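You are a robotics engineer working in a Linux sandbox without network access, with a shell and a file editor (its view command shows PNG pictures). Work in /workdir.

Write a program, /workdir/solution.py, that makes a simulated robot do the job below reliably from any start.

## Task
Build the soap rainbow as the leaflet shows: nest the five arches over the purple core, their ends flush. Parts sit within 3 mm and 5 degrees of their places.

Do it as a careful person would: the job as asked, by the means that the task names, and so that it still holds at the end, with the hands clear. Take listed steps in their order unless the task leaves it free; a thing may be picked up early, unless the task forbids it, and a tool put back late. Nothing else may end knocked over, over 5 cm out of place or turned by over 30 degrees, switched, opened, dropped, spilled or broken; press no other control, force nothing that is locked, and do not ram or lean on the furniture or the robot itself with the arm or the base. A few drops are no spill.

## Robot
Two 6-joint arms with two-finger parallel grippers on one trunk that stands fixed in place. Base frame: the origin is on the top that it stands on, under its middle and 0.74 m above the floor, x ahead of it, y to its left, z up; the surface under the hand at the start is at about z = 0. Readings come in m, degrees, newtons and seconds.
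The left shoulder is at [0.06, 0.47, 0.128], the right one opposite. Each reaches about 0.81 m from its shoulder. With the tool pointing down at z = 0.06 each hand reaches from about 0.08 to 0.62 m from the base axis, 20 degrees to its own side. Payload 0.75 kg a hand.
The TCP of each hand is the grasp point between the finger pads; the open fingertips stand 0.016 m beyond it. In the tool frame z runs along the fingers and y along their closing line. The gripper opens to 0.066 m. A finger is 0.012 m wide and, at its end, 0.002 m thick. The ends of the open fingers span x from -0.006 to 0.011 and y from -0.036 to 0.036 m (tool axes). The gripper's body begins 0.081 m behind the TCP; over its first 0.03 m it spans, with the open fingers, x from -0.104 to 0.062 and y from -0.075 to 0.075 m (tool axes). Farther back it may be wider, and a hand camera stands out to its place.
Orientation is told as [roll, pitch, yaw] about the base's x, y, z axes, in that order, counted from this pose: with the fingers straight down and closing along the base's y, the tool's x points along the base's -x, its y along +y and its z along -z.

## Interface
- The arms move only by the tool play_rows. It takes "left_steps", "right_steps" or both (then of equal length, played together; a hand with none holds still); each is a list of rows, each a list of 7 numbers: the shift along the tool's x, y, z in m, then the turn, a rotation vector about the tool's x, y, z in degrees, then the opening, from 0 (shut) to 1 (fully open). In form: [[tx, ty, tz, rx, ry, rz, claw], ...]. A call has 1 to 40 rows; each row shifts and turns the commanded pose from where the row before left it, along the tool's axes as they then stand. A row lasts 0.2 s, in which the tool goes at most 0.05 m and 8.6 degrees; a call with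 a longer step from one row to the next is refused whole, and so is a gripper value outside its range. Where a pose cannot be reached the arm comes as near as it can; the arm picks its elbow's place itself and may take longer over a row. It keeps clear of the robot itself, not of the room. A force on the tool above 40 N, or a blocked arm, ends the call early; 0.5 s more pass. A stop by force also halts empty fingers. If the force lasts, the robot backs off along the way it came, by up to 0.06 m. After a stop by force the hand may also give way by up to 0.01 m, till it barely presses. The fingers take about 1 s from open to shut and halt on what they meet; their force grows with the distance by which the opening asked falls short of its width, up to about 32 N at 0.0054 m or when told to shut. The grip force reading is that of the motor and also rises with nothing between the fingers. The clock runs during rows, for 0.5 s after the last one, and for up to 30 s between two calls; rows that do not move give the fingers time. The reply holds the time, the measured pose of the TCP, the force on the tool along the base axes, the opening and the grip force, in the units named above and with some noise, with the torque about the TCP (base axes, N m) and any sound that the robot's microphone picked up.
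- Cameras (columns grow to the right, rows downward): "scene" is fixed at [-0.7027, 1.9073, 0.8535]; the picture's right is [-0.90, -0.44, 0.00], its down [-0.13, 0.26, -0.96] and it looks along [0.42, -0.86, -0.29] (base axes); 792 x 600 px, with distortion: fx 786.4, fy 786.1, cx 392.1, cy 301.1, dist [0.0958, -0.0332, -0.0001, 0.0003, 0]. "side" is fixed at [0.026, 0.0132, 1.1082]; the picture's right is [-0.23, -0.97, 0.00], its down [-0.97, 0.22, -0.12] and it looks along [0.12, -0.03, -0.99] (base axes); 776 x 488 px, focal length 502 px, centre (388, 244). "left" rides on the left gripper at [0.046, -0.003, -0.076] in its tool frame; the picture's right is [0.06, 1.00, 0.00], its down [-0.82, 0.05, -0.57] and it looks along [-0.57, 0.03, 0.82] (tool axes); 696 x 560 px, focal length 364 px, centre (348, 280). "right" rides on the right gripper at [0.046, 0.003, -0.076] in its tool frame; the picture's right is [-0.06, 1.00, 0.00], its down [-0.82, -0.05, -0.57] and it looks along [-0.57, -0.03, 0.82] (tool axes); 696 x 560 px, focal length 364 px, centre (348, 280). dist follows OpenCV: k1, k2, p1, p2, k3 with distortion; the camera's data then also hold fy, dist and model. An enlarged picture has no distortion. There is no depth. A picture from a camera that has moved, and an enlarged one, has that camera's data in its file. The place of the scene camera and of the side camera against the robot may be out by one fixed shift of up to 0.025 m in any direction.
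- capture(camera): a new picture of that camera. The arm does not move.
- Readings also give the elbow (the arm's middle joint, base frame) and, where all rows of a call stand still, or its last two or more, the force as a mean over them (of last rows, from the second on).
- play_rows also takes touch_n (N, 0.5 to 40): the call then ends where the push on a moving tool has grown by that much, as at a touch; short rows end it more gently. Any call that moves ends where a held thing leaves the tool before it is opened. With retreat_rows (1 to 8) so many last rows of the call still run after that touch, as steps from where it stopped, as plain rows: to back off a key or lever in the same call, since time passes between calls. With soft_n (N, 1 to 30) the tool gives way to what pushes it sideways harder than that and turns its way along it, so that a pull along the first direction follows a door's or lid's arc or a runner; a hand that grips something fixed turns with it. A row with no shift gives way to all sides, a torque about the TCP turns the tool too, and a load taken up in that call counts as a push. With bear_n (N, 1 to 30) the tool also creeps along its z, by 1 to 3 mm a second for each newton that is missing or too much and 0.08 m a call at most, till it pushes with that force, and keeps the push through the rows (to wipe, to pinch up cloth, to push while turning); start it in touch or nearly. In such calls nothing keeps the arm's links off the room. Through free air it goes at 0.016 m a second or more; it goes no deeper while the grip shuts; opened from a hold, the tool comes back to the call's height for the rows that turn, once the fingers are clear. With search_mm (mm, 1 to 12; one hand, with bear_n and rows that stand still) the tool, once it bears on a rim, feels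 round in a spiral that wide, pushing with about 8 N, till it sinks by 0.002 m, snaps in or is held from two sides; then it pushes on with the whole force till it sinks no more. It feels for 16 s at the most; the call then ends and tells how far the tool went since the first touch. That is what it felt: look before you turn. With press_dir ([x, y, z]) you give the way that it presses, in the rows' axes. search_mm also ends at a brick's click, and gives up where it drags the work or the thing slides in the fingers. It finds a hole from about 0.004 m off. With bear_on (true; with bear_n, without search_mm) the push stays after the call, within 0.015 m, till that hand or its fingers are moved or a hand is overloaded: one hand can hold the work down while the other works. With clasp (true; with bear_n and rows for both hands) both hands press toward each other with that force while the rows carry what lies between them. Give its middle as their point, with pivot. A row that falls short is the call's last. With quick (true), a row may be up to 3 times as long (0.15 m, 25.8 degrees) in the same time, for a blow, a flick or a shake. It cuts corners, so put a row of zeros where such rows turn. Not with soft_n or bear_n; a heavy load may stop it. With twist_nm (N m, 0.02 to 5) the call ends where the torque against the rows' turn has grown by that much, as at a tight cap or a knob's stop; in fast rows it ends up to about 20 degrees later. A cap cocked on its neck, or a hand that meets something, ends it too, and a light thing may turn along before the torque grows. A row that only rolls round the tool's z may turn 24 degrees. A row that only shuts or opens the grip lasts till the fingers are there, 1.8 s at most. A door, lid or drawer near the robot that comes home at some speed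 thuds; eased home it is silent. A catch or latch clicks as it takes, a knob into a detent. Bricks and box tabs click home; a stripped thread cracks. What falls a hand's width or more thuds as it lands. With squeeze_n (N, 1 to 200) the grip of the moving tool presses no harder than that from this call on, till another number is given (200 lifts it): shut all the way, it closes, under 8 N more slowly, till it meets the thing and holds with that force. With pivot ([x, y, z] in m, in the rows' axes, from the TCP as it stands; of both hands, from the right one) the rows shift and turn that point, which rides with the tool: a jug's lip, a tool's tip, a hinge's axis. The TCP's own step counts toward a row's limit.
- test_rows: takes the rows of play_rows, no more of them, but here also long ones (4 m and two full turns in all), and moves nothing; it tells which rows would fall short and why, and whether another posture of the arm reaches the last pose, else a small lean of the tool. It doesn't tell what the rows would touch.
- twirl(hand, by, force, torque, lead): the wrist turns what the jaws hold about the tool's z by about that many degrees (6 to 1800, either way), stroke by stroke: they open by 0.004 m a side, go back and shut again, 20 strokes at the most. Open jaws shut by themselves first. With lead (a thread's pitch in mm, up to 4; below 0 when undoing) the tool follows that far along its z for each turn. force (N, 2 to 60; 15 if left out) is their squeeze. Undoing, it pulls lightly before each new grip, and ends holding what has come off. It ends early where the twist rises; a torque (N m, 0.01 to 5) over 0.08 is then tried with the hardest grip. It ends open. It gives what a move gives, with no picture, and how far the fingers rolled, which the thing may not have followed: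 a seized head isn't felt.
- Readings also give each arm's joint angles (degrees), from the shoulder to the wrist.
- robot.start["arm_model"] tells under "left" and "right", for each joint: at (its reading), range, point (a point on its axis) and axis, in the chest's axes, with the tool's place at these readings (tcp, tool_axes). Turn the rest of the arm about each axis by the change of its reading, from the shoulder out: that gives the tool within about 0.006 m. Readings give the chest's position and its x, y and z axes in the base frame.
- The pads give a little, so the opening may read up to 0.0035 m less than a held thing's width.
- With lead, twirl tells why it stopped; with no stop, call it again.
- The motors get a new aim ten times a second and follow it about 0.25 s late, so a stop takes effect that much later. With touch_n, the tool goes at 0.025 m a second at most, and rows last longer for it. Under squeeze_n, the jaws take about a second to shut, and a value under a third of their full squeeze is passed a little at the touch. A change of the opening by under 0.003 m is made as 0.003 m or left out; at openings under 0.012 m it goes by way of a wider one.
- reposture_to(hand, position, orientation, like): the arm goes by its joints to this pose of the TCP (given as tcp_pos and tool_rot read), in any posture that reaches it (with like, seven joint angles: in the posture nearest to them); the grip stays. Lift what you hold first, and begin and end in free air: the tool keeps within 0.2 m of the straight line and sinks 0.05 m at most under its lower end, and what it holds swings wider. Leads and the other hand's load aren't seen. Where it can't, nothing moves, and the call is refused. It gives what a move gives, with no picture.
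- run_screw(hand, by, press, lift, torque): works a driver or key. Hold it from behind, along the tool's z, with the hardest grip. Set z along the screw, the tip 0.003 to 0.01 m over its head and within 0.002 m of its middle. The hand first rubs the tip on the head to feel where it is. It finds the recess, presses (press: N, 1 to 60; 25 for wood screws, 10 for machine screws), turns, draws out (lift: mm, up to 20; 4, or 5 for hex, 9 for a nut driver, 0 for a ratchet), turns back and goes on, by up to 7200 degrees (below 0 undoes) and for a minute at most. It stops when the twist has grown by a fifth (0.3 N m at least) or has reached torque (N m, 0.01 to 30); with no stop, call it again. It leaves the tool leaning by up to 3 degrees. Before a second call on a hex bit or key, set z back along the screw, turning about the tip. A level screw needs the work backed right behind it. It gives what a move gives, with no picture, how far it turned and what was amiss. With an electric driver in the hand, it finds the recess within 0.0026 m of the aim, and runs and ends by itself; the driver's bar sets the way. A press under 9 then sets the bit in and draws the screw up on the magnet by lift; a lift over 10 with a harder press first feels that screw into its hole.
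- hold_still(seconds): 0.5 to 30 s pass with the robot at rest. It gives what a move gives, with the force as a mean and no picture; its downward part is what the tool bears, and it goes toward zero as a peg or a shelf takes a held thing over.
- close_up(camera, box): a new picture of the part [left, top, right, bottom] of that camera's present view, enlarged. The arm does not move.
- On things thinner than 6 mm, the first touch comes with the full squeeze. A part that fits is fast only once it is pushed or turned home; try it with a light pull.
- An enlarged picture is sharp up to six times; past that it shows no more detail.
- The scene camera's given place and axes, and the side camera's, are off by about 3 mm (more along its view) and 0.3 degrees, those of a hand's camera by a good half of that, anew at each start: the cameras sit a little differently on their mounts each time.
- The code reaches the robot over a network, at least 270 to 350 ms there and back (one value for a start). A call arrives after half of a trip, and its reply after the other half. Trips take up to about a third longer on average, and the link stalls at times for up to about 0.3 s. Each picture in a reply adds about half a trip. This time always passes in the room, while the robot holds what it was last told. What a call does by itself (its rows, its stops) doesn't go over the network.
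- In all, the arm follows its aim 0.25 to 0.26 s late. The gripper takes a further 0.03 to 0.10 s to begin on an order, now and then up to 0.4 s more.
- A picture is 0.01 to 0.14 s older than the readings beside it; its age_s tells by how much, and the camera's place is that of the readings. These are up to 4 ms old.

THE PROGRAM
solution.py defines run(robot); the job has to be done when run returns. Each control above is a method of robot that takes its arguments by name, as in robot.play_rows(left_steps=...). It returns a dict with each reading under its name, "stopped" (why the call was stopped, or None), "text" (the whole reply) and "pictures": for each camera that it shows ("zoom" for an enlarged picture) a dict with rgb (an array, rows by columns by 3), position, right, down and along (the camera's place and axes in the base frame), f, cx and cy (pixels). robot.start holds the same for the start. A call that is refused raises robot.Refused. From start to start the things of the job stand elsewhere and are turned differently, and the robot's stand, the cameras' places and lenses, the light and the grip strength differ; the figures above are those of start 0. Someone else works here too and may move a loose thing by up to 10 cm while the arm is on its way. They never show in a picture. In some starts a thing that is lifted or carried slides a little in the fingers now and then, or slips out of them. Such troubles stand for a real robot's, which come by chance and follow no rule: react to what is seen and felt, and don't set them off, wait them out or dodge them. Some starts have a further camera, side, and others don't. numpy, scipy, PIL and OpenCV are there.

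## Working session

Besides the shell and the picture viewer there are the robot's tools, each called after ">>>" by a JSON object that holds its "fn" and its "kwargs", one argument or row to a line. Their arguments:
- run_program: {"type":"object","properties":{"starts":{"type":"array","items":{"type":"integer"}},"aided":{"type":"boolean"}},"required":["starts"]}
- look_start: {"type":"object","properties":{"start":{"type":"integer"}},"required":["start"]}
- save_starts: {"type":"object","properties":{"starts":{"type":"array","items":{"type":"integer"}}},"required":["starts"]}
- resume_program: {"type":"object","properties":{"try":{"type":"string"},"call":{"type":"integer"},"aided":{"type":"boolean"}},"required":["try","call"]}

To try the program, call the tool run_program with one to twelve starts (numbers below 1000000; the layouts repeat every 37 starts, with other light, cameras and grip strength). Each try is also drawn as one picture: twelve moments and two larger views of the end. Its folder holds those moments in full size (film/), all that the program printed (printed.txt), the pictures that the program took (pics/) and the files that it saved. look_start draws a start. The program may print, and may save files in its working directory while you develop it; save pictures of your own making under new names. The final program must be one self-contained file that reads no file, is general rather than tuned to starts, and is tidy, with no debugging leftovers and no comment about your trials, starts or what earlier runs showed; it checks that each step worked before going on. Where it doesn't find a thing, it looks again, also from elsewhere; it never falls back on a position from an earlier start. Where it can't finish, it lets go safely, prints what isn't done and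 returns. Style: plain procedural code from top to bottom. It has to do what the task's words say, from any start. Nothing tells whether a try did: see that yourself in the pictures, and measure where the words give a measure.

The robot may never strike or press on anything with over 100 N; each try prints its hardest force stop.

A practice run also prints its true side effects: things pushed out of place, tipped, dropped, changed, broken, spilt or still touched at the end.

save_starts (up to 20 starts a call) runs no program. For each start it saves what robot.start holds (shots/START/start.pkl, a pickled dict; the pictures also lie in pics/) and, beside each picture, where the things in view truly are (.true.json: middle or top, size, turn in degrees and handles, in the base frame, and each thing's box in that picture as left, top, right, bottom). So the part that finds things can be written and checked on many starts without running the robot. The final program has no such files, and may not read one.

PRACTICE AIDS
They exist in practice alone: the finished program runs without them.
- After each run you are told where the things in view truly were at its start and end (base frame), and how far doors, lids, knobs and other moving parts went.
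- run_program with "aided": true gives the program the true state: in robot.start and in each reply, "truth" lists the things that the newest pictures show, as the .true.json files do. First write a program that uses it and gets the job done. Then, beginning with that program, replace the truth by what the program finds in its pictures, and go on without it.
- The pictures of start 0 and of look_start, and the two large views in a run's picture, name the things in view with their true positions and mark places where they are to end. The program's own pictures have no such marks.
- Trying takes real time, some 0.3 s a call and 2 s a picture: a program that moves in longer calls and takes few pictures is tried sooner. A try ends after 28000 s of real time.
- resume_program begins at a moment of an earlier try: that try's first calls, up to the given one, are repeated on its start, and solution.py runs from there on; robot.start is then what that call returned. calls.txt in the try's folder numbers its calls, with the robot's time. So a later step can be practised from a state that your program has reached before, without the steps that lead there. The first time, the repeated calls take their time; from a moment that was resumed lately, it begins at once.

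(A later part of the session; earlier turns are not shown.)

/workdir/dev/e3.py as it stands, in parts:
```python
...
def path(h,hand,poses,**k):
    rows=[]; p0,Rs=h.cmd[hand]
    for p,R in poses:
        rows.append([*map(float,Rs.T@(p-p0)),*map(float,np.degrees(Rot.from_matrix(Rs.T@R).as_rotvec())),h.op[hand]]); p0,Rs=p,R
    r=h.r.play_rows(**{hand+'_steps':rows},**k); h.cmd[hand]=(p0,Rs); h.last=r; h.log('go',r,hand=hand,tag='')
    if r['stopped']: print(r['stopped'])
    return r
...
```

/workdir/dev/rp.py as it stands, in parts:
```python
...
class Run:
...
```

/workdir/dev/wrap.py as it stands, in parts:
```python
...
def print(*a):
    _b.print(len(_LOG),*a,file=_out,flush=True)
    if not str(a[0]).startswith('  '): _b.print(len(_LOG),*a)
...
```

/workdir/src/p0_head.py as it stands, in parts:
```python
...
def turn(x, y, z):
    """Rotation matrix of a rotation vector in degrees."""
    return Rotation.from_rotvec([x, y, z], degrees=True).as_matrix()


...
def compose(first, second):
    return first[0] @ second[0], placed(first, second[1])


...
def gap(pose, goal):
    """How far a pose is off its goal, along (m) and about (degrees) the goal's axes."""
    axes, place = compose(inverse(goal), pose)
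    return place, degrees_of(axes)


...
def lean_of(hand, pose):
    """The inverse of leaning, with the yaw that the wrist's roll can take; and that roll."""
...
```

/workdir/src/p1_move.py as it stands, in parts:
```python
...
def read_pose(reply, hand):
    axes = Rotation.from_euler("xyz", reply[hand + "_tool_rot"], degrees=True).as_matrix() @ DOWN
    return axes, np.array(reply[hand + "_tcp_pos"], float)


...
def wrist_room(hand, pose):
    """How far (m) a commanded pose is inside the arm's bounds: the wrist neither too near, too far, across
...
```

>>> {"fn": "run_program", "kwargs": {
  "starts": [20,26,2,7,0,1,3,6],
  "aided": true
}}

```text
start 20: the program ran to its end; ended at 733 s after 259 calls; force stops 0; side effects: none; picture: runs/015_start20/film.png
truly, at the start (base frame, m): blue soap arch middle [0.071, -0.086, 0.013], turned -89.0 degrees; green soap arch middle [0.119, -0.011, 0.017], turned 106.0 degrees; yellow soap arch middle [0.362, 0.019, 0.02], turned 37.0 degrees; orange soap arch middle [0.329, -0.32, 0.024], turned 162.0 degrees; red soap arch middle [0.237, 0.079, 0.027], turned -17.0 degrees; clamp frame middle [0.29, 0.188, 0.004], turned 0.0 degrees; teal letter block middle [0.315, 0.27, 0.021], turned -90.0 degrees; rainbow mould middle [0.24, -0.1, 0.02], turned -90.0 degrees; rainbow leaflet middle [0.54, -0.126, 0.133], turned -92.0 degrees; red letter block middle [0.315, 0.3, 0.021], turned -90.0 degrees; yellow letter block middle [0.315, 0.33, 0.021], turned -90.0 degrees; blue letter block middle [0.315, 0.36, 0.021], turned -90.0 degrees; letter rack middle [0.315, 0.36, 0.006], turned -90.0 degrees; stamp leaflet middle [0.529, 0.36, 0.133], turned -90.0 degrees; orange letter block middle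 [0.315, 0.39, 0.021], turned -90.0 degrees; soap stamp body middle [0.217, 0.36, 0.02], turned -90.0 degrees
truly, at the end (base frame, m): blue soap arch middle [0.239, -0.099, 0.033], turned -90.0 degrees; green soap arch middle [0.24, -0.099, 0.037], turned 90.0 degrees; yellow soap arch middle [0.241, -0.099, 0.04], turned 90.0 degrees; orange soap arch middle [0.24, -0.1, 0.044], turned 90.0 degrees; red soap arch middle [0.241, -0.1, 0.047], turned -90.0 degrees; purple letter block middle [0.315, 0.42, 0.021], turned -90.0 degrees; orange letter block middle [0.315, 0.39, 0.021], turned -90.0 degrees; green letter block middle [0.315, 0.45, 0.021], turned -90.0 degrees; blue letter block middle [0.315, 0.36, 0.021], turned -90.0 degrees; yellow letter block middle [0.315, 0.33, 0.021], turned -90.0 degrees; soap stamp body middle [0.217, 0.36, 0.02], turned -90.0 degrees; letter rack middle [0.315, 0.36, 0.006], turned -90.0 degrees; red letter block middle [0.315, 0.3, 0.021], turned -90.0 degrees; teal letter block middle [0.315, 0.27, 0.021], turned -90.0 degrees; stamp leaflet middle [0.529, 0.36, 0.133], turned -90.0 degrees; rainbow mould middle [0.24, -0.099, 0.02], turned -90.0 degrees
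110 move cut short: stopped in row 9 (right hand): the held thing left the tool; the commanded pose is now the measured one
112 The green arch is not where it should be; looking for it.
182 The orange arch is not where it should be; looking for it.
258 The rainbow is built.

start 26: the program ran to its end; ended at 926 s after 320 calls; force stops 0; side effects: none; picture: runs/015_start26/film.png
truly, at the start (base frame, m): blue soap arch middle [0.027, -0.32, 0.013], turned -22.0 degrees; green soap arch middle [0.083, -0.076, 0.017], turned 118.0 degrees; yellow soap arch middle [0.196, -0.335, 0.02], turned 167.0 degrees; orange soap arch middle [0.272, -0.357, 0.024], turned 94.0 degrees; red soap arch middle [0.323, -0.189, 0.027], turned 113.0 degrees; clamp frame middle [0.24, 0.088, 0.004], turned 0.0 degrees; teal letter block middle [0.265, 0.17, 0.021], turned -90.0 degrees; red letter block middle [0.265, 0.2, 0.021], turned -90.0 degrees; rainbow leaflet middle [0.485, -0.229, 0.133], turned -88.0 degrees; rainbow mould middle [0.19, -0.2, 0.02], turned -90.0 degrees; yellow letter block middle [0.265, 0.23, 0.021], turned -90.0 degrees; blue letter block middle [0.265, 0.26, 0.021], turned -90.0 degrees; letter rack middle [0.265, 0.26, 0.006], turned -90.0 degrees; stamp leaflet middle [0.479, 0.26, 0.133], turned -90.0 degrees; orange letter block middle [0.265, 0.29, 0.021], turned -90.0 degrees; soap stamp body middle [0.167, 0.26, 0.02], turned -90.0 degrees
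truly, at the end (base frame, m): blue soap arch middle [0.19, -0.201, 0.033], turned -90.0 degrees; green soap arch middle [0.189, -0.201, 0.037], turned 90.0 degrees; yellow soap arch middle [0.19, -0.2, 0.04], turned -90.0 degrees; orange soap arch middle [0.19, -0.2, 0.044], turned 90.0 degrees; red soap arch middle [0.19, -0.2, 0.047], turned 90.0 degrees; purple letter block middle [0.265, 0.32, 0.021], turned -90.0 degrees; orange letter block middle [0.265, 0.29, 0.021], turned -90.0 degrees; rainbow mould middle [0.19, -0.201, 0.02], turned -90.0 degrees; rainbow leaflet middle [0.485, -0.229, 0.133], turned -88.0 degrees; blue letter block middle [0.265, 0.26, 0.021], turned -90.0 degrees; letter rack middle [0.265, 0.26, 0.006], turned -90.0 degrees; yellow letter block middle [0.265, 0.23, 0.021], turned -90.0 degrees; stamp leaflet middle [0.479, 0.26, 0.133], turned -90.0 degrees; soap stamp body middle [0.167, 0.26, 0.02], turned -90.0 degrees; red letter block middle [0.265, 0.2, 0.021], turned -90.0 degrees; teal letter block middle [0.265, 0.17, 0.021], turned -90.0 degrees
31 The blue arch is not where it should be; looking for it.
54 move cut short: stopped in row 6 (right hand): the held thing left the tool; the commanded pose is now the measured one
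56 The blue arch is not where it should be; looking for it.
78 move cut short: stopped in row 6 (right hand): the held thing left the tool; the commanded pose is now the measured one
80 The blue arch is not where it should be; looking for it.
319 The rainbow is built.

start 2: the program ran to its end; ended at 818 s after 294 calls; force stops 0; side effects: none; picture: runs/015_start2/film.png
truly, at the start (base frame, m): blue soap arch middle [0.374, -0.357, 0.013], turned -141.0 degrees; green soap arch middle [0.113, -0.316, 0.017], turned -78.0 degrees; yellow soap arch middle [0.091, -0.11, 0.02], turned -113.0 degrees; orange soap arch middle [0.251, -0.405, 0.024], turned -160.0 degrees; red soap arch middle [0.27, -0.006, 0.027], turned 145.0 degrees; green letter block middle [0.315, 0.35, 0.021], turned -90.0 degrees; purple letter block middle [0.315, 0.32, 0.021], turned -90.0 degrees; stamp leaflet middle [0.529, 0.26, 0.133], turned -90.0 degrees; orange letter block middle [0.315, 0.29, 0.021], turned -90.0 degrees; blue letter block middle [0.315, 0.26, 0.021], turned -90.0 degrees; letter rack middle [0.315, 0.26, 0.006], turned -90.0 degrees; yellow letter block middle [0.315, 0.23, 0.021], turned -90.0 degrees; rainbow mould middle [0.24, -0.2, 0.02], turned -90.0 degrees; red letter block middle [0.315, 0.2, 0.021], turned -90.0 degrees; soap stamp body middle [0.217, 0.26, 0.02], turned -90.0 degrees; rainbow leaflet middle [0.566, -0.194, 0.133], turned -79.0 degrees
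truly, at the end (base frame, m): blue soap arch middle [0.24, -0.199, 0.033], turned -90.0 degrees; green soap arch middle [0.24, -0.199, 0.037], turned -90.0 degrees; yellow soap arch middle [0.239, -0.2, 0.04], turned -90.0 degrees; orange soap arch middle [0.24, -0.2, 0.044], turned 90.0 degrees; red soap arch middle [0.239, -0.199, 0.047], turned 90.0 degrees; rainbow mould middle [0.24, -0.2, 0.02], turned -90.0 degrees; green letter block middle [0.315, 0.35, 0.021], turned -90.0 degrees; purple letter block middle [0.315, 0.32, 0.021], turned -90.0 degrees; stamp leaflet middle [0.529, 0.26, 0.133], turned -90.0 degrees; orange letter block middle [0.315, 0.29, 0.021], turned -90.0 degrees; blue letter block middle [0.315, 0.26, 0.021], turned -90.0 degrees; letter rack middle [0.315, 0.26, 0.006], turned -90.0 degrees; rainbow leaflet middle [0.566, -0.194, 0.133], turned -79.0 degrees; yellow letter block middle [0.315, 0.23, 0.021], turned -90.0 degrees; red letter block middle [0.315, 0.2, 0.021], turned -90.0 degrees; soap stamp body middle [0.217, 0.26, 0.02], turned -90.0 degrees
81 move cut short: stopped in row 18 (right hand): the held thing left the tool; the commanded pose is now the measured one
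83 The green arch is not where it should be; looking for it.
119 move cut short: stopped in row 6 (right hand): the held thing left the tool; the commanded pose is now the measured one
121 The yellow arch is not where it should be; looking for it.
192 move cut short: stopped in row 28 (right hand): the held thing left the tool; the commanded pose is now the measured one
194 The red arch is not where it should be; looking for it.
225 move cut short: stopped in row 7 (right hand): the held thing left the tool; the commanded pose is now the measured one
227 The red arch is not where it should be; looking for it.
293 The rainbow is built.

start 7: the program ran to its end; ended at 764 s after 254 calls; force stops 0; side effects: none; picture: runs/015_start7/film.png
truly, at the start (base frame, m): blue soap arch middle [0.097, -0.003, 0.013], turned 117.0 degrees; green soap arch middle [0.105, 0.12, 0.017], turned -146.0 degrees; yellow soap arch middle [0.359, -0.101, 0.02], turned 77.0 degrees; orange soap arch middle [0.357, -0.316, 0.024], turned -117.0 degrees; red soap arch middle [0.12, -0.113, 0.027], turned 47.0 degrees; rainbow mould middle [0.24, -0.1, 0.02], turned -90.0 degrees; clamp frame middle [0.29, 0.188, 0.004], turned 0.0 degrees; rainbow leaflet middle [0.569, -0.161, 0.133], turned -101.0 degrees; teal letter block middle [0.315, 0.27, 0.021], turned -90.0 degrees; red letter block middle [0.315, 0.3, 0.021], turned -90.0 degrees; yellow letter block middle [0.315, 0.33, 0.021], turned -90.0 degrees; blue letter block middle [0.315, 0.36, 0.021], turned -90.0 degrees; letter rack middle [0.315, 0.36, 0.006], turned -90.0 degrees; soap stamp body middle [0.217, 0.36, 0.02], turned -90.0 degrees; orange letter block middle [0.315, 0.39, 0.021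], turned -90.0 degrees; stamp leaflet middle [0.529, 0.36, 0.133], turned -90.0 degrees
truly, at the end (base frame, m): blue soap arch middle [0.239, -0.101, 0.033], turned 90.0 degrees; green soap arch middle [0.24, -0.101, 0.037], turned 90.0 degrees; yellow soap arch middle [0.239, -0.101, 0.04], turned 90.0 degrees; orange soap arch middle [0.24, -0.101, 0.044], turned -90.0 degrees; red soap arch middle [0.24, -0.101, 0.047], turned 91.0 degrees; purple letter block middle [0.315, 0.42, 0.021], turned -90.0 degrees; orange letter block middle [0.315, 0.39, 0.021], turned -90.0 degrees; green letter block middle [0.315, 0.45, 0.021], turned -90.0 degrees; blue letter block middle [0.315, 0.36, 0.021], turned -90.0 degrees; yellow letter block middle [0.315, 0.33, 0.021], turned -90.0 degrees; letter rack middle [0.315, 0.36, 0.006], turned -90.0 degrees; soap stamp body middle [0.217, 0.36, 0.02], turned -90.0 degrees; red letter block middle [0.315, 0.3, 0.021], turned -90.0 degrees; teal letter block middle [0.315, 0.27, 0.021], turned -90.0 degrees; stamp leaflet middle [0.529, 0.36, 0.133], turned -90.0 degrees; rainbow mould middle [0.24, -0.101, 0.02], turned -90.0 degrees
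35 The blue arch is not where it should be; looking for it.
253 The rainbow is built.

start 0: the program ran to its end; ended at 689 s after 232 calls; force stops 0; side effects: none; picture: runs/015_start0/film.png
truly, at the start (base frame, m): blue soap arch middle [0.262, -0.398, 0.013], turned -132.0 degrees; green soap arch middle [0.233, -0.004, 0.017], turned 147.0 degrees; yellow soap arch middle [0.106, -0.208, 0.02], turned 40.0 degrees; orange soap arch middle [0.202, -0.299, 0.024], turned 97.0 degrees; red soap arch middle [0.351, 0.053, 0.027], turned -174.0 degrees; green letter block middle [0.315, 0.4, 0.021], turned -90.0 degrees; purple letter block middle [0.315, 0.37, 0.021], turned -90.0 degrees; stamp leaflet middle [0.529, 0.31, 0.133], turned -90.0 degrees; orange letter block middle [0.315, 0.34, 0.021], turned -90.0 degrees; blue letter block middle [0.315, 0.31, 0.021], turned -90.0 degrees; letter rack middle [0.315, 0.31, 0.006], turned -90.0 degrees; yellow letter block middle [0.315, 0.28, 0.021], turned -90.0 degrees; red letter block middle [0.315, 0.25, 0.021], turned -90.0 degrees; soap stamp body middle [0.217, 0.31, 0.02], turned -90.0 degrees; rainbow mould middle [0.24, -0.15, 0.02], turned -90.0 degrees; teal letter block middle [0.315, 0.22, 0.021], turned -90.0 degrees
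truly, at the end (base frame, m): blue soap arch middle [0.239, -0.149, 0.033], turned -90.0 degrees; green soap arch middle [0.24, -0.149, 0.037], turned -90.0 degrees; yellow soap arch middle [0.239, -0.148, 0.04], turned 90.0 degrees; orange soap arch middle [0.239, -0.148, 0.044], turned 90.0 degrees; red soap arch middle [0.24, -0.148, 0.047], turned 90.0 degrees; green letter block middle [0.315, 0.4, 0.021], turned -90.0 degrees; purple letter block middle [0.315, 0.37, 0.021], turned -90.0 degrees; stamp leaflet middle [0.529, 0.31, 0.133], turned -90.0 degrees; orange letter block middle [0.315, 0.34, 0.021], turned -90.0 degrees; blue letter block middle [0.315, 0.31, 0.021], turned -90.0 degrees; rainbow mould middle [0.24, -0.149, 0.02], turned -90.0 degrees; letter rack middle [0.315, 0.31, 0.006], turned -90.0 degrees; yellow letter block middle [0.315, 0.28, 0.021], turned -90.0 degrees; rainbow leaflet middle [0.556, -0.238, 0.133], turned -98.0 degrees; red letter block middle [0.315, 0.25, 0.021], turned -90.0 degrees; soap stamp body middle [0.217, 0.31, 0.02], turned -90.0 degrees
74 The green arch is not where it should be; looking for it.
103 move cut short: stopped in row 10 (right hand): the held thing left the tool; the commanded pose is now the measured one
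105 The green arch is not where it should be; looking for it.
231 The rainbow is built.

start 1: the program ran to its end; ended at 860 s after 266 calls; force stops 0; side effects: none; picture: runs/015_start1/film.png
truly, at the start (base frame, m): blue soap arch middle [0.162, -0.231, 0.013], turned -173.0 degrees; green soap arch middle [0.328, -0.105, 0.017], turned -99.0 degrees; yellow soap arch middle [0.316, -0.242, 0.02], turned 106.0 degrees; orange soap arch middle [0.031, -0.148, 0.024], turned -12.0 degrees; red soap arch middle [0.336, 0.088, 0.027], turned -119.0 degrees; green letter block middle [0.315, 0.45, 0.021], turned -90.0 degrees; purple letter block middle [0.315, 0.42, 0.021], turned -90.0 degrees; stamp leaflet middle [0.529, 0.36, 0.133], turned -90.0 degrees; orange letter block middle [0.315, 0.39, 0.021], turned -90.0 degrees; blue letter block middle [0.315, 0.36, 0.021], turned -90.0 degrees; letter rack middle [0.315, 0.36, 0.006], turned -90.0 degrees; yellow letter block middle [0.315, 0.33, 0.021], turned -90.0 degrees; red letter block middle [0.315, 0.3, 0.021], turned -90.0 degrees; teal letter block middle [0.315, 0.27, 0.021], turned -90.0 degrees; soap stamp body middle [0.217, 0.36, 0.02], turned -90.0 degrees; clamp frame middle [0.29, 0.188, 0.004], turned 0.0 degrees
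truly, at the end (base frame, m): blue soap arch middle [0.238, -0.1, 0.033], turned -90.0 degrees; green soap arch middle [0.238, -0.1, 0.037], turned -90.0 degrees; yellow soap arch middle [0.239, -0.1, 0.04], turned 90.0 degrees; orange soap arch middle [0.239, -0.1, 0.044], turned -90.0 degrees; red soap arch middle [0.24, -0.1, 0.047], turned -90.0 degrees; green letter block middle [0.315, 0.45, 0.021], turned -90.0 degrees; purple letter block middle [0.315, 0.42, 0.021], turned -90.0 degrees; stamp leaflet middle [0.529, 0.36, 0.133], turned -90.0 degrees; orange letter block middle [0.315, 0.39, 0.021], turned -90.0 degrees; blue letter block middle [0.315, 0.36, 0.021], turned -90.0 degrees; letter rack middle [0.315, 0.36, 0.006], turned -90.0 degrees; yellow letter block middle [0.315, 0.33, 0.021], turned -90.0 degrees; red letter block middle [0.315, 0.3, 0.021], turned -90.0 degrees; teal letter block middle [0.315, 0.27, 0.021], turned -90.0 degrees; soap stamp body middle [0.217, 0.36, 0.02], turned -90.0 degrees; rainbow mould middle [0.239, -0.1, 0.02], turned -90.0 degrees
194 move cut short: out of reach
197 The red arch is not where it should be; looking for it.
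265 The rainbow is built.

start 3: the program ran to its end; ended at 787 s after 246 calls; force stops 0; side effects: none; picture: runs/015_start3/film.png
truly, at the start (base frame, m): blue soap arch middle [0.326, -0.293, 0.013], turned 106.0 degrees; green soap arch middle [0.101, -0.001, 0.017], turned -145.0 degrees; yellow soap arch middle [0.343, -0.157, 0.02], turned -89.0 degrees; orange soap arch middle [0.161, -0.259, 0.024], turned 157.0 degrees; red soap arch middle [0.358, -0.037, 0.027], turned 43.0 degrees; stamp leaflet middle [0.529, 0.36, 0.133], turned -90.0 degrees; green letter block middle [0.315, 0.45, 0.021], turned -90.0 degrees; purple letter block middle [0.315, 0.42, 0.021], turned -90.0 degrees; orange letter block middle [0.315, 0.39, 0.021], turned -90.0 degrees; blue letter block middle [0.315, 0.36, 0.021], turned -90.0 degrees; letter rack middle [0.315, 0.36, 0.006], turned -90.0 degrees; yellow letter block middle [0.315, 0.33, 0.021], turned -90.0 degrees; red letter block middle [0.315, 0.3, 0.021], turned -90.0 degrees; teal letter block middle [0.315, 0.27, 0.021], turned -90.0 degrees; soap stamp body middle [0.217, 0.36, 0.02], turned -90.0 degrees; rainbow leaflet middle [0.523, -0.151, 0.133], turned -90.0 degrees
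truly, at the end (base frame, m): blue soap arch middle [0.239, -0.1, 0.033], turned 89.0 degrees; green soap arch middle [0.24, -0.1, 0.037], turned -91.0 degrees; yellow soap arch middle [0.24, -0.099, 0.04], turned -91.0 degrees; orange soap arch middle [0.239, -0.099, 0.044], turned 89.0 degrees; red soap arch middle [0.239, -0.1, 0.047], turned 90.0 degrees; stamp leaflet middle [0.529, 0.36, 0.133], turned -90.0 degrees; green letter block middle [0.315, 0.45, 0.021], turned -90.0 degrees; purple letter block middle [0.315, 0.42, 0.021], turned -90.0 degrees; orange letter block middle [0.315, 0.39, 0.021], turned -90.0 degrees; blue letter block middle [0.315, 0.36, 0.021], turned -90.0 degrees; letter rack middle [0.315, 0.36, 0.006], turned -90.0 degrees; yellow letter block middle [0.315, 0.33, 0.021], turned -90.0 degrees; red letter block middle [0.315, 0.3, 0.021], turned -90.0 degrees; teal letter block middle [0.315, 0.27, 0.021], turned -90.0 degrees; rainbow mould middle [0.239, -0.1, 0.02], turned -90.0 degrees; soap stamp body middle [0.217, 0.36, 0.02], turned -90.0 degrees
33 The blue arch is not where it should be; looking for it.
245 The rainbow is built.

start 6: the program ran to its end; ended at 1110 s after 347 calls; force stops 0; side effects: none; picture: runs/015_start6/film.png
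truly, at the start (base frame, m): blue soap arch middle [0.194, -0.216, 0.013], turned -134.0 degrees; green soap arch middle [0.191, 0.051, 0.017], turned -79.0 degrees; yellow soap arch middle [0.286, 0.038, 0.02], turned -180.0 degrees; orange soap arch middle [0.335, -0.195, 0.024], turned -89.0 degrees; red soap arch middle [0.384, 0.032, 0.027], turned 57.0 degrees; clamp frame middle [0.29, 0.188, 0.004], turned 0.0 degrees; rainbow mould middle [0.24, -0.1, 0.02], turned -90.0 degrees; teal letter block middle [0.315, 0.27, 0.021], turned -90.0 degrees; rainbow leaflet middle [0.554, -0.204, 0.133], turned -87.0 degrees; red letter block middle [0.315, 0.3, 0.021], turned -90.0 degrees; yellow letter block middle [0.315, 0.33, 0.021], turned -90.0 degrees; blue letter block middle [0.315, 0.36, 0.021], turned -90.0 degrees; letter rack middle [0.315, 0.36, 0.006], turned -90.0 degrees; soap stamp body middle [0.217, 0.36, 0.02], turned -90.0 degrees; orange letter block middle [0.315, 0.39, 0.021], turned -90.0 degrees; stamp leaflet middle [0.529, 0.36, 0.133], turned -90.0 degrees
truly, at the end (base frame, m): blue soap arch middle [0.239, -0.101, 0.033], turned -90.0 degrees; green soap arch middle [0.24, -0.101, 0.037], turned -90.0 degrees; yellow soap arch middle [0.241, -0.101, 0.04], turned 90.0 degrees; orange soap arch middle [0.241, -0.101, 0.044], turned 90.0 degrees; red soap arch middle [0.241, -0.102, 0.047], turned -90.0 degrees; purple letter block middle [0.315, 0.42, 0.021], turned -90.0 degrees; green letter block middle [0.315, 0.45, 0.021], turned -90.0 degrees; orange letter block middle [0.315, 0.39, 0.021], turned -90.0 degrees; blue letter block middle [0.315, 0.36, 0.021], turned -90.0 degrees; yellow letter block middle [0.315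, 0.33, 0.021], turned -90.0 degrees; soap stamp body middle [0.217, 0.36, 0.02], turned -90.0 degrees; letter rack middle [0.315, 0.36, 0.006], turned -90.0 degrees; red letter block middle [0.315, 0.3, 0.021], turned -90.0 degrees; teal letter block middle [0.315, 0.27, 0.021], turned -90.0 degrees; stamp leaflet middle [0.529, 0.36, 0.133], turned -90.0 degrees; rainbow mould middle [0.24, -0.101, 0.02], turned -90.0 degrees
197 move cut short: stopped in row 7 (right hand): the held thing left the tool; the commanded pose is now the measured one
199 The orange arch is not where it should be; looking for it.
219 move cut short: stopped in row 5 (right hand): the held thing left the tool; the commanded pose is now the measured one
221 The orange arch is not where it should be; looking for it.
298 move cut short: stopped in row 7 (right hand): the held thing left the tool; the commanded pose is now the measured one
300 The red arch is not where it should be; looking for it.
346 The rainbow is built.
```

```bash
cd /workdir && cat > dev/ev.py <<'EOF'
# events: the lines round every failure
import sys,glob,re
for d in sorted(x for a in sys.argv[1:] for x in glob.glob('/workdir/runs/'+a)):
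    L=open(d+'/dev.txt').read().splitlines(); grip=None; out=[]
    for i,l in enumerate(L):
        if '  grip ' in l: grip=l
        if 'is not where' in l or 'Traceback' in l:
            g=re.search(r"grip (\w+) (?:None|\('(\w+)', (\d+), 'lean', (\[.*?\]), 'd', (\[.*?\]))",grip)
            prev=[x for x in L[max(0,i-4):i] if 'cut short' not in x and 'spot' not in x and '  grip' not in x and '   nest' not in x][-1:]
            cut=[re.sub(r'move cut short: |\(right hand\): |; the comm.*','',x) for x in L[i-2:i] if 'cut short' in x]
            print(d.split('/')[-1],g.group(1,2,4,5),cut); 
            for x in prev+L[i+1:i+2]: print('      ',re.sub(r' +',' ',x)[:140])
EOF
python3 dev/ev.py '015_*'
```

```text
015_start0 ('green', 'nest', '[0.0, 0.0, 147.0]', '[-0.0, -0.0, 1.0]') []
       72 again green ([157.0, 25.0, 19.0], 'yaw146 up[-0.05, 0.01, 1.0]') ([0.159, 0.028, 0.017], 146.0, 0)
       83 any green ([156.0, 24.0, 18.0], 'yaw-33 up[-0.01, -0.01, 1.0]') ([0.159, 0.028, 0.017], 146.0, 0)
015_start0 ('green', 'nest', '[4.0, 6.0, -33.0]', '[0.12, -0.0, 0.99]') ['103 stopped in row 10 the held thing left the tool']
       102 held green ([0.3, -0.1, -5.4], [-0.2, -0.2, 0.1]) 0.0444 ([0.238, -0.148, 0.066], -90.0, 2)
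       114 any green ([240.0, -148.0, 40.0], 'yaw90 up[-0.12, -0.01, 0.99]') ([0.24, -0.149, 0.037], -90.0, 0)
015_start1 ('red', 'move', '[18.0, -10.0, 60.0]', '[-0.36, -0.0, 0.93]') ['194 out of reach']
       192 held red ([0.8, -1.3, -0.0], [0.1, -0.2, 0.1]) 0.0445 ([0.337, 0.088, 0.027], -119.0, 0)
       206 any red ([339.0, 98.0, 26.0], 'yaw-121 up[-0.0, 0.0, 1.0]') ([0.336, 0.097, 0.027], -120.0, 0)
015_start2 ('green', 'nest', '[0.0, 0.0, 90.0]', '[-0.0, -0.0, 1.0]') ['81 stopped in row 18 the held thing left the tool']
       78 held green ([-0.3, -0.2, -0.1], [0.1, -0.0, 0.0]) 0.0444 ([0.242, -0.337, 0.017], -91.0, 0)
       92 any green ([241.0, -197.0, 32.0], 'yaw91 up[-0.05, -0.0, 1.0]') ([0.241, -0.2, 0.037], -90.0, 0)
015_start2 ('yellow', 'move', '[7.0, 20.0, -21.0]', '[0.36, -0.0, 0.93]') ['119 stopped in row 6 the held thing left the tool']
       116 held yellow ([0.3, 0.2, -0.2], [0.2, -0.1, 0.1]) 0.0444 ([0.083, -0.112, 0.02], 164.0, 0)
       130 any yellow ([137.0, -76.0, 18.0], 'yaw-6 up[-0.03, -0.02, 1.0]') ([0.14, -0.076, 0.02], 174.0, 0)
015_start2 ('red', 'nest', '[0.0, 0.0, 145.0]', '[-0.0, -0.0, 1.0]') ['192 stopped in row 28 the held thing left the tool']
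       189 held red ([-0.2, 0.8, -0.2], [-0.2, 0.4, 0.1]) 0.0445 ([0.269, -0.007, 0.027], 145.0, 0)
       203 any red ([239.0, -198.0, 46.0], 'yaw-90 up[-0.07, -0.12, 0.99]') ([0.239, -0.199, 0.049], 91.0, 7)
015_start2 ('red', 'nest', '[-0.0, 7.0, 91.0]', '[-0.0, -0.0, 1.0]') ['225 stopped in row 7 the held thing left the tool']
       224 held red ([-0.1, 0.0, -0.0], [0.0, 0.4, 0.0]) 0.0445 ([0.238, -0.199, 0.062], 90.0, 1)
       236 any red ([240.0, -197.0, 46.0], 'yaw-90 up[0.02, 0.13, 0.99]') ([0.241, -0.199, 0.049], 89.0, 7)
015_start20 ('green', 'nest', '[0.0, 0.0, 120.0]', '[-0.0, -0.0, 1.0]') ['110 stopped in row 9 the held thing left the tool']
       109 held green ([0.3, 0.3, -8.6], [0.5, 0.4, -0.1]) 0.0444 ([0.241, -0.097, 0.061], 90.0, 1)
       121 any green ([249.0, -97.0, 42.0], 'yaw-92 up[-0.0, 0.0, 1.0]') ([0.244, -0.099, 0.039], 90.0, 7)
015_start20 ('orange', 'nest', '[0.0, 0.0, 162.0]', '[-0.0, -0.0, 1.0]') []
       180 again orange ([366.0, -275.0, 25.0], 'yaw-19 up[-0.0, 0.01, 1.0]') ([0.365, -0.276, 0.024], 161.0, 0)
       191 any orange ([365.0, -273.0, 25.0], 'yaw160 up[0.0, 0.0, 1.0]') ([0.365, -0.276, 0.024], 161.0, 0)
015_start26 ('blue', None, None, None) []
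       26 survey {'blue': [26.0, -322.0], 'yellow': [196.0, -338.0], 'orange': [273.0, -361.0], 'red': [324.0, -190.0], 'green': [83.0, -75.0]} lea
       40 any blue ([25.0, -318.0, 10.0], 'yaw158 up[0.05, 0.0, 1.0]') ([0.027, -0.32, 0.013], -22.0, 0)
015_start26 ('blue', 'twist', '[-20.0, 41.0, 185.0]', '[-0.47, -0.54, 0.7]') ['54 stopped in row 6 the held thing left the tool']
       52 again blue ([27.0, -317.0, 12.0], 'yaw158 up[0.02, -0.01, 1.0]') ([0.027, -0.32, 0.013], -22.0, 0)
       65 any blue ([29.0, -308.0, 10.0], 'yaw-27 up[-0.12, -0.03, 0.99]') ([0.031, -0.31, 0.013], -27.0, 0)
015_start26 ('blue', 'twist', '[-9.0, 29.0, 176.0]', '[0.36, 0.35, 0.86]') ['78 stopped in row 6 the held thing left the tool']
       76 again blue ([31.0, -307.0, 12.0], 'yaw-27 up[-0.03, 0.02, 1.0]') ([0.031, -0.31, 0.013], -27.0, 0)
       89 any blue ([35.0, -305.0, 12.0], 'yaw9 up[0.05, 0.02, 1.0]') ([0.036, -0.308, 0.013], 10.0, 0)
015_start3 ('blue', 'nest', '[0.0, 0.0, 105.0]', '[-0.0, -0.0, 1.0]') []
       31 again blue None ([0.313, -0.363, 0.013], 101.0, 0)
       42 any blue ([312.0, -368.0, 15.0], 'yaw-79 up[0.03, 0.01, 1.0]') ([0.313, -0.363, 0.013], 101.0, 0)
015_start6 ('orange', 'nest', '[0.0, 0.0, 91.0]', '[-0.0, -0.0, 1.0]') ['197 stopped in row 7 the held thing left the tool']
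       196 held orange ([-0.7, -1.1, 0.0], [-0.1, -0.2, 0.1]) 0.0444 ([0.336, -0.195, 0.024], -89.0, 0)
       208 any orange ([341.0, -200.0, 24.0], 'yaw93 up[0.0, 0.0, 1.0]') ([0.34, -0.197, 0.024], -87.0, 0)
015_start6 ('orange', 'nest', '[0.0, 0.0, -87.0]', '[-0.0, -0.0, 1.0]') ['219 stopped in row 5 the held thing left the tool']
       218 held orange ([0.3, -2.2, -0.1], [-0.1, -0.3, -0.1]) 0.0444 ([0.342, -0.197, 0.024], -88.0, 0)
       231 any orange ([339.0, -203.0, 22.0], 'yaw94 up[0.01, 0.01, 1.0]') ([0.339, -0.2, 0.024], -86.0, 0)
015_start6 ('red', 'nest', '[0.0, 0.0, 90.0]', '[-0.0, -0.0, 1.0]') ['298 stopped in row 7 the held thing left the tool']
       297 held red ([-0.1, -1.5, -0.2], [-0.0, 0.5, -0.1]) 0.0444 ([0.34, -0.026, 0.027], 90.0, 0)
       309 any red ([338.0, -32.0, 24.0], 'yaw89 up[0.01, 0.01, 1.0]') ([0.337, -0.029, 0.027], 89.0, 0)
015_start7 ('blue', 'move', '[-13.0, 27.0, 26.0]', '[-0.0, -0.5, 0.87]') []
       35 again blue ([91.0, 0.0, 11.0], 'yaw116 up[0.0, -0.05, 1.0]') ([0.097, -0.003, 0.013], 117.0, 0)
       44 any blue ([95.0, 1.0, 11.0], 'yaw118 up[0.0, 0.0, 1.0]') ([0.097, -0.003, 0.013], 117.0, 0)
```

```bash
cd /workdir && cat > dev/calls.py <<'EOF'
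exec(open('/workdir/dev/rp.py').read())
r=Run(sys.argv[1])
for n in range(int(sys.argv[2]),int(sys.argv[3])+1):
    d=r.log[n-1]
    if d['call']=='play_rows':
        p=read_pose(d,'right'); rows=np.array(d['kw']['right_steps'])
        print(n,len(rows),(p[1]*1e3).round(1),lean_of('right',p)[0].round(1),'open',d['right_opening'],d['right_finger_force'],'F',d['right_wrist_force'],'room %.3f'%wrist_room('right',p),(d['stopped'] or '')[:60],[l for l in d['text'].splitlines() if not re.match(r'(clock|left_|right_|chest)',l)][:1] if (re:=__import__('re')) and not d['stopped'] else '')
    elif d['call']=='test_rows': print(n,'test',d['text'][:170])
EOF
python3 dev/calls.py 015_start6 194 198;python3 dev/calls.py 015_start6 217 219; python3 dev/calls.py 015_start6 296 298; python3 dev/calls.py 015_start1 191 196; python3 dev/calls.py 015_start7 27 35; sed -n 3,8p runs/015_start7/dev.txt; python3 dev/calls.py 015_start26 27 31
```

```text
195 7 [ 336.8 -193.4   52.8] [-2.2 -0.7 93.1] open 0.0444 18.4 F [3.1, 3.7, 1.8] room 0.154  ["right joints allow a turn about the tool's z of: [220.0, -130.0]"]
197 9 [ 334.8 -195.1  113.6] [-2.9  0.1 93.3] open 0.0102 0.1 F [-2.8, -1.0, -0.6] room 0.139 stopped in row 7 (right hand): the held thing left the tool; 
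198 7 [ 334.8 -194.9  113.6] [-2.8  0.1 93.3] open 0.0657 0.0 F [-2.0, -1.0, -0.6] room 0.139  ["right joints allow a turn about the tool's z of: [220.0, -120.0]"]
217 7 [ 342.8 -202.6   51.3] [ -0.1  -0.2 -85.9] open 0.0444 18.7 F [3.9, 4.2, 0.3] room 0.147  ["right joints allow a turn about the tool's z of: [40.0, -300.0]"]
219 8 [ 340.2 -205.1  102.8] [ -0.8   0.4 -85.9] open 0.0 3.1 F [1.6, -1.0, -0.2] room 0.133 stopped in row 5 (right hand): the held thing left the tool; 
296 7 [341.5 -24.6  58.4] [-0.3 -0.9 91.8] open 0.0444 18.2 F [4.5, 8.8, -0.5] room 0.040  ["right joints allow a turn about the tool's z of: [200.0, -140.0]"]
298 9 [341.6 -24.4 122.2] [-0.9 -0.6 91.7] open 0.0114 0.1 F [3.8, 4.1, 1.9] room 0.019 stopped in row 7 (right hand): the held thing left the tool; 
191 7 [334.7  93.   59.9] [ 19.3 -11.9  65.4] open 0.0445 18.0 F [2.8, 5.9, 0.5] room 0.020  ["right joints allow a turn about the tool's z of: [170.0, -170.0]"]
193 test every row is in reach
194 5 [335.   92.1  85.1] [ 18.1 -11.4  65.3] open 0.0445 18.4 F [-0.8, -0.5, -6.2] room 0.010  ["right joints allow a turn about the tool's z of: [170.0, -170.0]"]
195 3 [334.6  99.8  83.2] [ 20.8 -11.5  65. ] open 0.0445 18.1 F [11.5, 20.4, 0.2] room 0.013  ["right joints allow a turn about the tool's z of: [170.0, -170.0]"]
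196 7 [333.5 100.2  84. ] [ 21.2 -11.4  65. ] open 0.0661 0.0 F [8.5, 19.7, 0.5] room 0.014  ["right joints allow a turn about the tool's z of: [170.0, -170.0]"]
27 test every row is in reach
28 24 [149.   26.5  96.4] [-10.4  26.5  28.4] open 0.054 0.0 F [-0.2, -1.2, 2.9] room 0.004  ["right joints allow a turn about the tool's z of: [130.0, -220.0]"]
30 test every row is in reach
31 7 [149.8  25.7  94.7] [-10.5  26.6  27.7] open 0.054 0.1 F [-1.2, -9.2, 0.3] room 0.004  ["right joints allow a turn about the tool's z of: [120.0, -220.0]"]
33 test every row is in reach
34 7 [150.   27.2  97.1] [-10.1  26.6  27.8] open 0.054 0.0 F [-0.5, 0.0, 3.1] room 0.003  ["right joints allow a turn about the tool's z of: [120.0, -220.0]"]
27   grip blue ('move', 66, 'lean', [-14.0, 27.0, 27.0], 'd', [-0.0, -0.5, 0.87], 'close', [1.0, -0.0, -0.0], 0.82)
29   again blue ([91.0, 0.0, 11.0], 'yaw116 up[-0.0, -0.05, 1.0]') ([0.097, -0.003, 0.013], 117.0, 0)
30   grip blue ('move', 65, 'lean', [-13.0, 27.0, 26.0], 'd', [-0.0, -0.5, 0.87], 'close', [1.0, -0.0, -0.0], 0.82)
32   again blue ([91.0, 0.0, 11.0], 'yaw116 up[0.0, -0.05, 1.0]') ([0.097, -0.003, 0.013], 117.0, 0)
33   grip blue ('move', 65, 'lean', [-13.0, 27.0, 26.0], 'd', [-0.0, -0.5, 0.87], 'close', [1.0, -0.0, -0.0], 0.82)
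35   again blue ([91.0, 0.0, 11.0], 'yaw116 up[0.0, -0.05, 1.0]') ([0.097, -0.003, 0.013], 117.0, 0)
27 test right hand would fall short: row 5, 6, 7, 8, 9, 10 (row 5: the arm would meet the robot's body; short by 0.004 m and 0.0 degrees; no clear posture reaches the last pose f
28 test right hand would fall short: row 5, 6, 7, 8, 9, 10 (row 5: the arm would meet the robot's body; short by 0.008 m and 0.0 degrees; no clear posture reaches the last pose f
29 test right hand would fall short: row 5, 6, 7, 8, 9, 10 (row 5: the arm would meet the robot's body; short by 0.012 m and 0.0 degrees; no clear posture reaches the last pose f
30 test right hand would fall short: row 5, 6, 7, 8, 9, 10 (row 5: the arm would meet the robot's body; short by 0.011 m and 0.0 degrees; no clear posture reaches the last pose f
31 test right hand would fall short: row 6, 7, 8, 9, 10 (row 6: the arm would meet the robot's body; short by 0.052 m and 2.0 degrees; no clear posture reaches the last pose from
```

```bash
cd /workdir && cat > dev/a1.py <<'EOF'
exec(open('/workdir/dev/rp.py').read())
r=Run('015_start1')
aim=read_pose(r.start,'right')
for i,d in enumerate(r.log[:200]):
    if d['call']=='play_rows' and 'right_steps' in d['kw']:
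        for row in d['kw']['right_steps']: aim=compose(aim,(turn(*row[3:6]),np.array(row[:3])))
        p=read_pose(d,'right')
        if i>180: print(i+1,'aim',(aim[1]*1e3).round(1),lean_of('right',aim)[0].round(1),'room %.3f'%wrist_room('right',aim),'got',((p[1]-aim[1])*1e3).round(1),gap(p,aim)[1].round(1),d['right_joint angles'],d['right_wrist_force'])
        if i+1==194: print(d['text'][-300:]); aim=p
    elif d['call']=='capture' and i>180: print('   sag',d['arm']['sag']*[1e3,1e3,1e3,1,1,1])
EOF
python3 dev/a1.py
```

```text
182 aim [331.5  97.5  73.1] [ 21.3 -11.4  65.3] room 0.020 got [  2.7  -7.1 -15.5] [ 1.1  2.  -0.3] [64.6, 44.9, 0.0, 55.8, -2.7, 57.1, 0.2] [-0.2, -0.7, -1.2]
183 aim [332.1  99.8  74. ] [ 21.4 -11.6  65.3] room 0.018 got [  5.   -4.5 -11.8] [ 1.1  1.2 -0.4] [64.6, 45.3, 0.0, 54.4, -2.8, 57.1, 0.2] [4.2, 7.7, 1.2]
184 aim [330.2  97.7  70.7] [ 20.8 -11.2  65.2] room 0.019 got [  4.6  -5.8 -15.1] [ 1.2  1.7 -0.5] [64.7, 45.5, 0.0, 55.0, -2.9, 57.5, 0.3] [-0.5, -1.3, -2.0]
   sag [  4.64  -5.73 -14.77  -2.03  -0.43  -0.05]
186 aim [329.3  98.8  73.3] [ 21.4 -11.8  65.1] room 0.021 got [  2.1  -6.3 -17.2] [ 1.2  1.9 -0.2] [65.1, 44.8, 0.0, 56.4, -3.3, 56.3, 1.3] [-4.2, -8.5, -2.5]
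187 aim [331.6  99.3  75.4] [ 21.6 -11.8  65.4] room 0.019 got [  3.2  -5.2 -18.3] [ 1.2  1.6 -0.3] [64.9, 45.2, 0.0, 55.6, -3.3, 56.2, 0.6] [5.0, 15.0, -0.3]
   sag [  2.78  -5.71 -17.63  -2.06  -0.36  -0.27]
189 aim [331.2  98.7  76.1] [ 21.4 -11.6  65.4] room 0.019 got [  3.6  -5.8 -16.5] [ 1.   1.8 -0.3] [64.7, 45.1, 0.0, 55.2, -2.9, 57.2, 0.3] [-1.8, -2.6, -1.6]
   sag [  3.2   -5.75 -17.08  -2.04  -0.29  -0.22]
191 aim [331.2  98.7  76.1] [ 21.4 -11.6  65.4] room 0.019 got [  3.5  -5.7 -16.2] [ 1.1  1.8 -0.2] [64.7, 45.1, 0.0, 55.1, -2.8, 57.2, 0.3] [2.8, 5.9, 0.5]
   sag [  3.2   -5.75 -17.08  -2.04  -0.29  -0.22]
194 aim [331.5  98.7 114.7] [ 21.4 -11.6  65.4] room 0.008 got [  3.5  -6.6 -29.6] [ 1.2  3.  -0.2] [64.7, 45.1, 0.0, 50.0, -2.8, 63.7, 0.3] [-0.8, -0.5, -6.2]
g: 0.0445
right_finger_force: 18.4
right_joint angles: [64.7, 45.1, 0.0, 50.0, -2.8, 63.7, 0.3]
right_elbow: [0.1691, -0.2402, 0.2982]
right joints allow a turn about the tool's z of: [170.0, -170.0]
chest position: [0.0001, 0.0, 0.128]
chest axes: [[1.0, 0.0, 0.0], [0.0, 1.0, 0.0], [0.0, 0.0, 1.0]]
195 aim [331.8  97.8  76.7] [ 20.2 -11.1  65.2] room 0.015 got [2.8 2.  6.5] [ 0.2 -0.8  0.2] [64.8, 45.0, 0.0, 51.2, -1.7, 60.2, 0.3] [11.5, 20.4, 0.2]
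196 aim [331.8  97.8  76.7] [ 20.2 -11.1  65.2] room 0.015 got [1.7 2.4 7.3] [-0.1 -1.1  0.3] [64.8, 44.7, 0.0, 51.7, -1.4, 59.7, 0.2] [8.5, 19.7, 0.5]
197 aim [321.8  90.9 142.6] [ 23.2 -11.1  64.9] room 0.015 got [2.4 0.1 8.7] [ 0.1 -1.2  0.2] [64.9, 37.4, 0.0, 52.7, -0.3, 63.0, 0.1] [8.3, 17.3, 0.8]
```

```bash
cd /workdir && cat > dev/a1.py <<'EOF'
exec(open('/workdir/dev/rp.py').read())
sys.path.insert(0,'dev'); from arches import ARCHES
im=np.full((800,560,3),255,np.uint8)
def px(x,y): return int(60+x*1100),int(220-y*1100)
cols={'blue':(255,0,0),'green':(0,160,0),'yellow':(0,200,220),'orange':(0,120,255),'red':(0,0,255)}
for k,n,x,y,h,yaw in ARCHES: cv2.circle(im,px(x,y),4,cols[n],-1)
cv2.circle(im,px(0,0),44,(0,0,0)); cv2.circle(im,px(.06,-.47),110,(0,0,0))
for x in(0,.1,.2,.3,.4): cv2.putText(im,str(x),px(x,.18),0,.4,(0,0,0))
for y in(.1,0,-.1,-.2,-.3,-.4): cv2.putText(im,str(y),px(-.05,y),0,.4,(0,0,0))
cv2.imwrite('v/s.png',im)
print(sorted((round(float(np.hypot(x-.06,y+.47)),3),k,n,x,y) for k,n,x,y,h,yaw in ARCHES)[:8])
print(sorted((round(x-0.245*y,3),k,n,x,y) for k,n,x,y,h,yaw in ARCHES)[:8])
EOF
python3 dev/a1.py
```

```text
[(0.154, 26, 'blue', 0.027, -0.32), (0.163, 2, 'green', 0.113, -0.316), (0.174, 29, 'orange', 0.133, -0.312), (0.186, 18, 'orange', 0.243, -0.438), (0.187, 10, 'yellow', 0.173, -0.321), (0.192, 12, 'yellow', 0.147, -0.299), (0.192, 26, 'yellow', 0.196, -0.335), (0.202, 2, 'orange', 0.251, -0.405)]
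[(0.067, 1, 'orange', 0.031, -0.148), (0.076, 7, 'green', 0.105, 0.12), (0.089, 24, 'red', 0.039, -0.204), (0.092, 20, 'blue', 0.071, -0.086), (0.098, 7, 'blue', 0.097, -0.003), (0.1, 33, 'yellow', 0.108, 0.033), (0.1, 34, 'green', 0.085, -0.062), (0.101, 3, 'green', 0.101, -0.001)]
```

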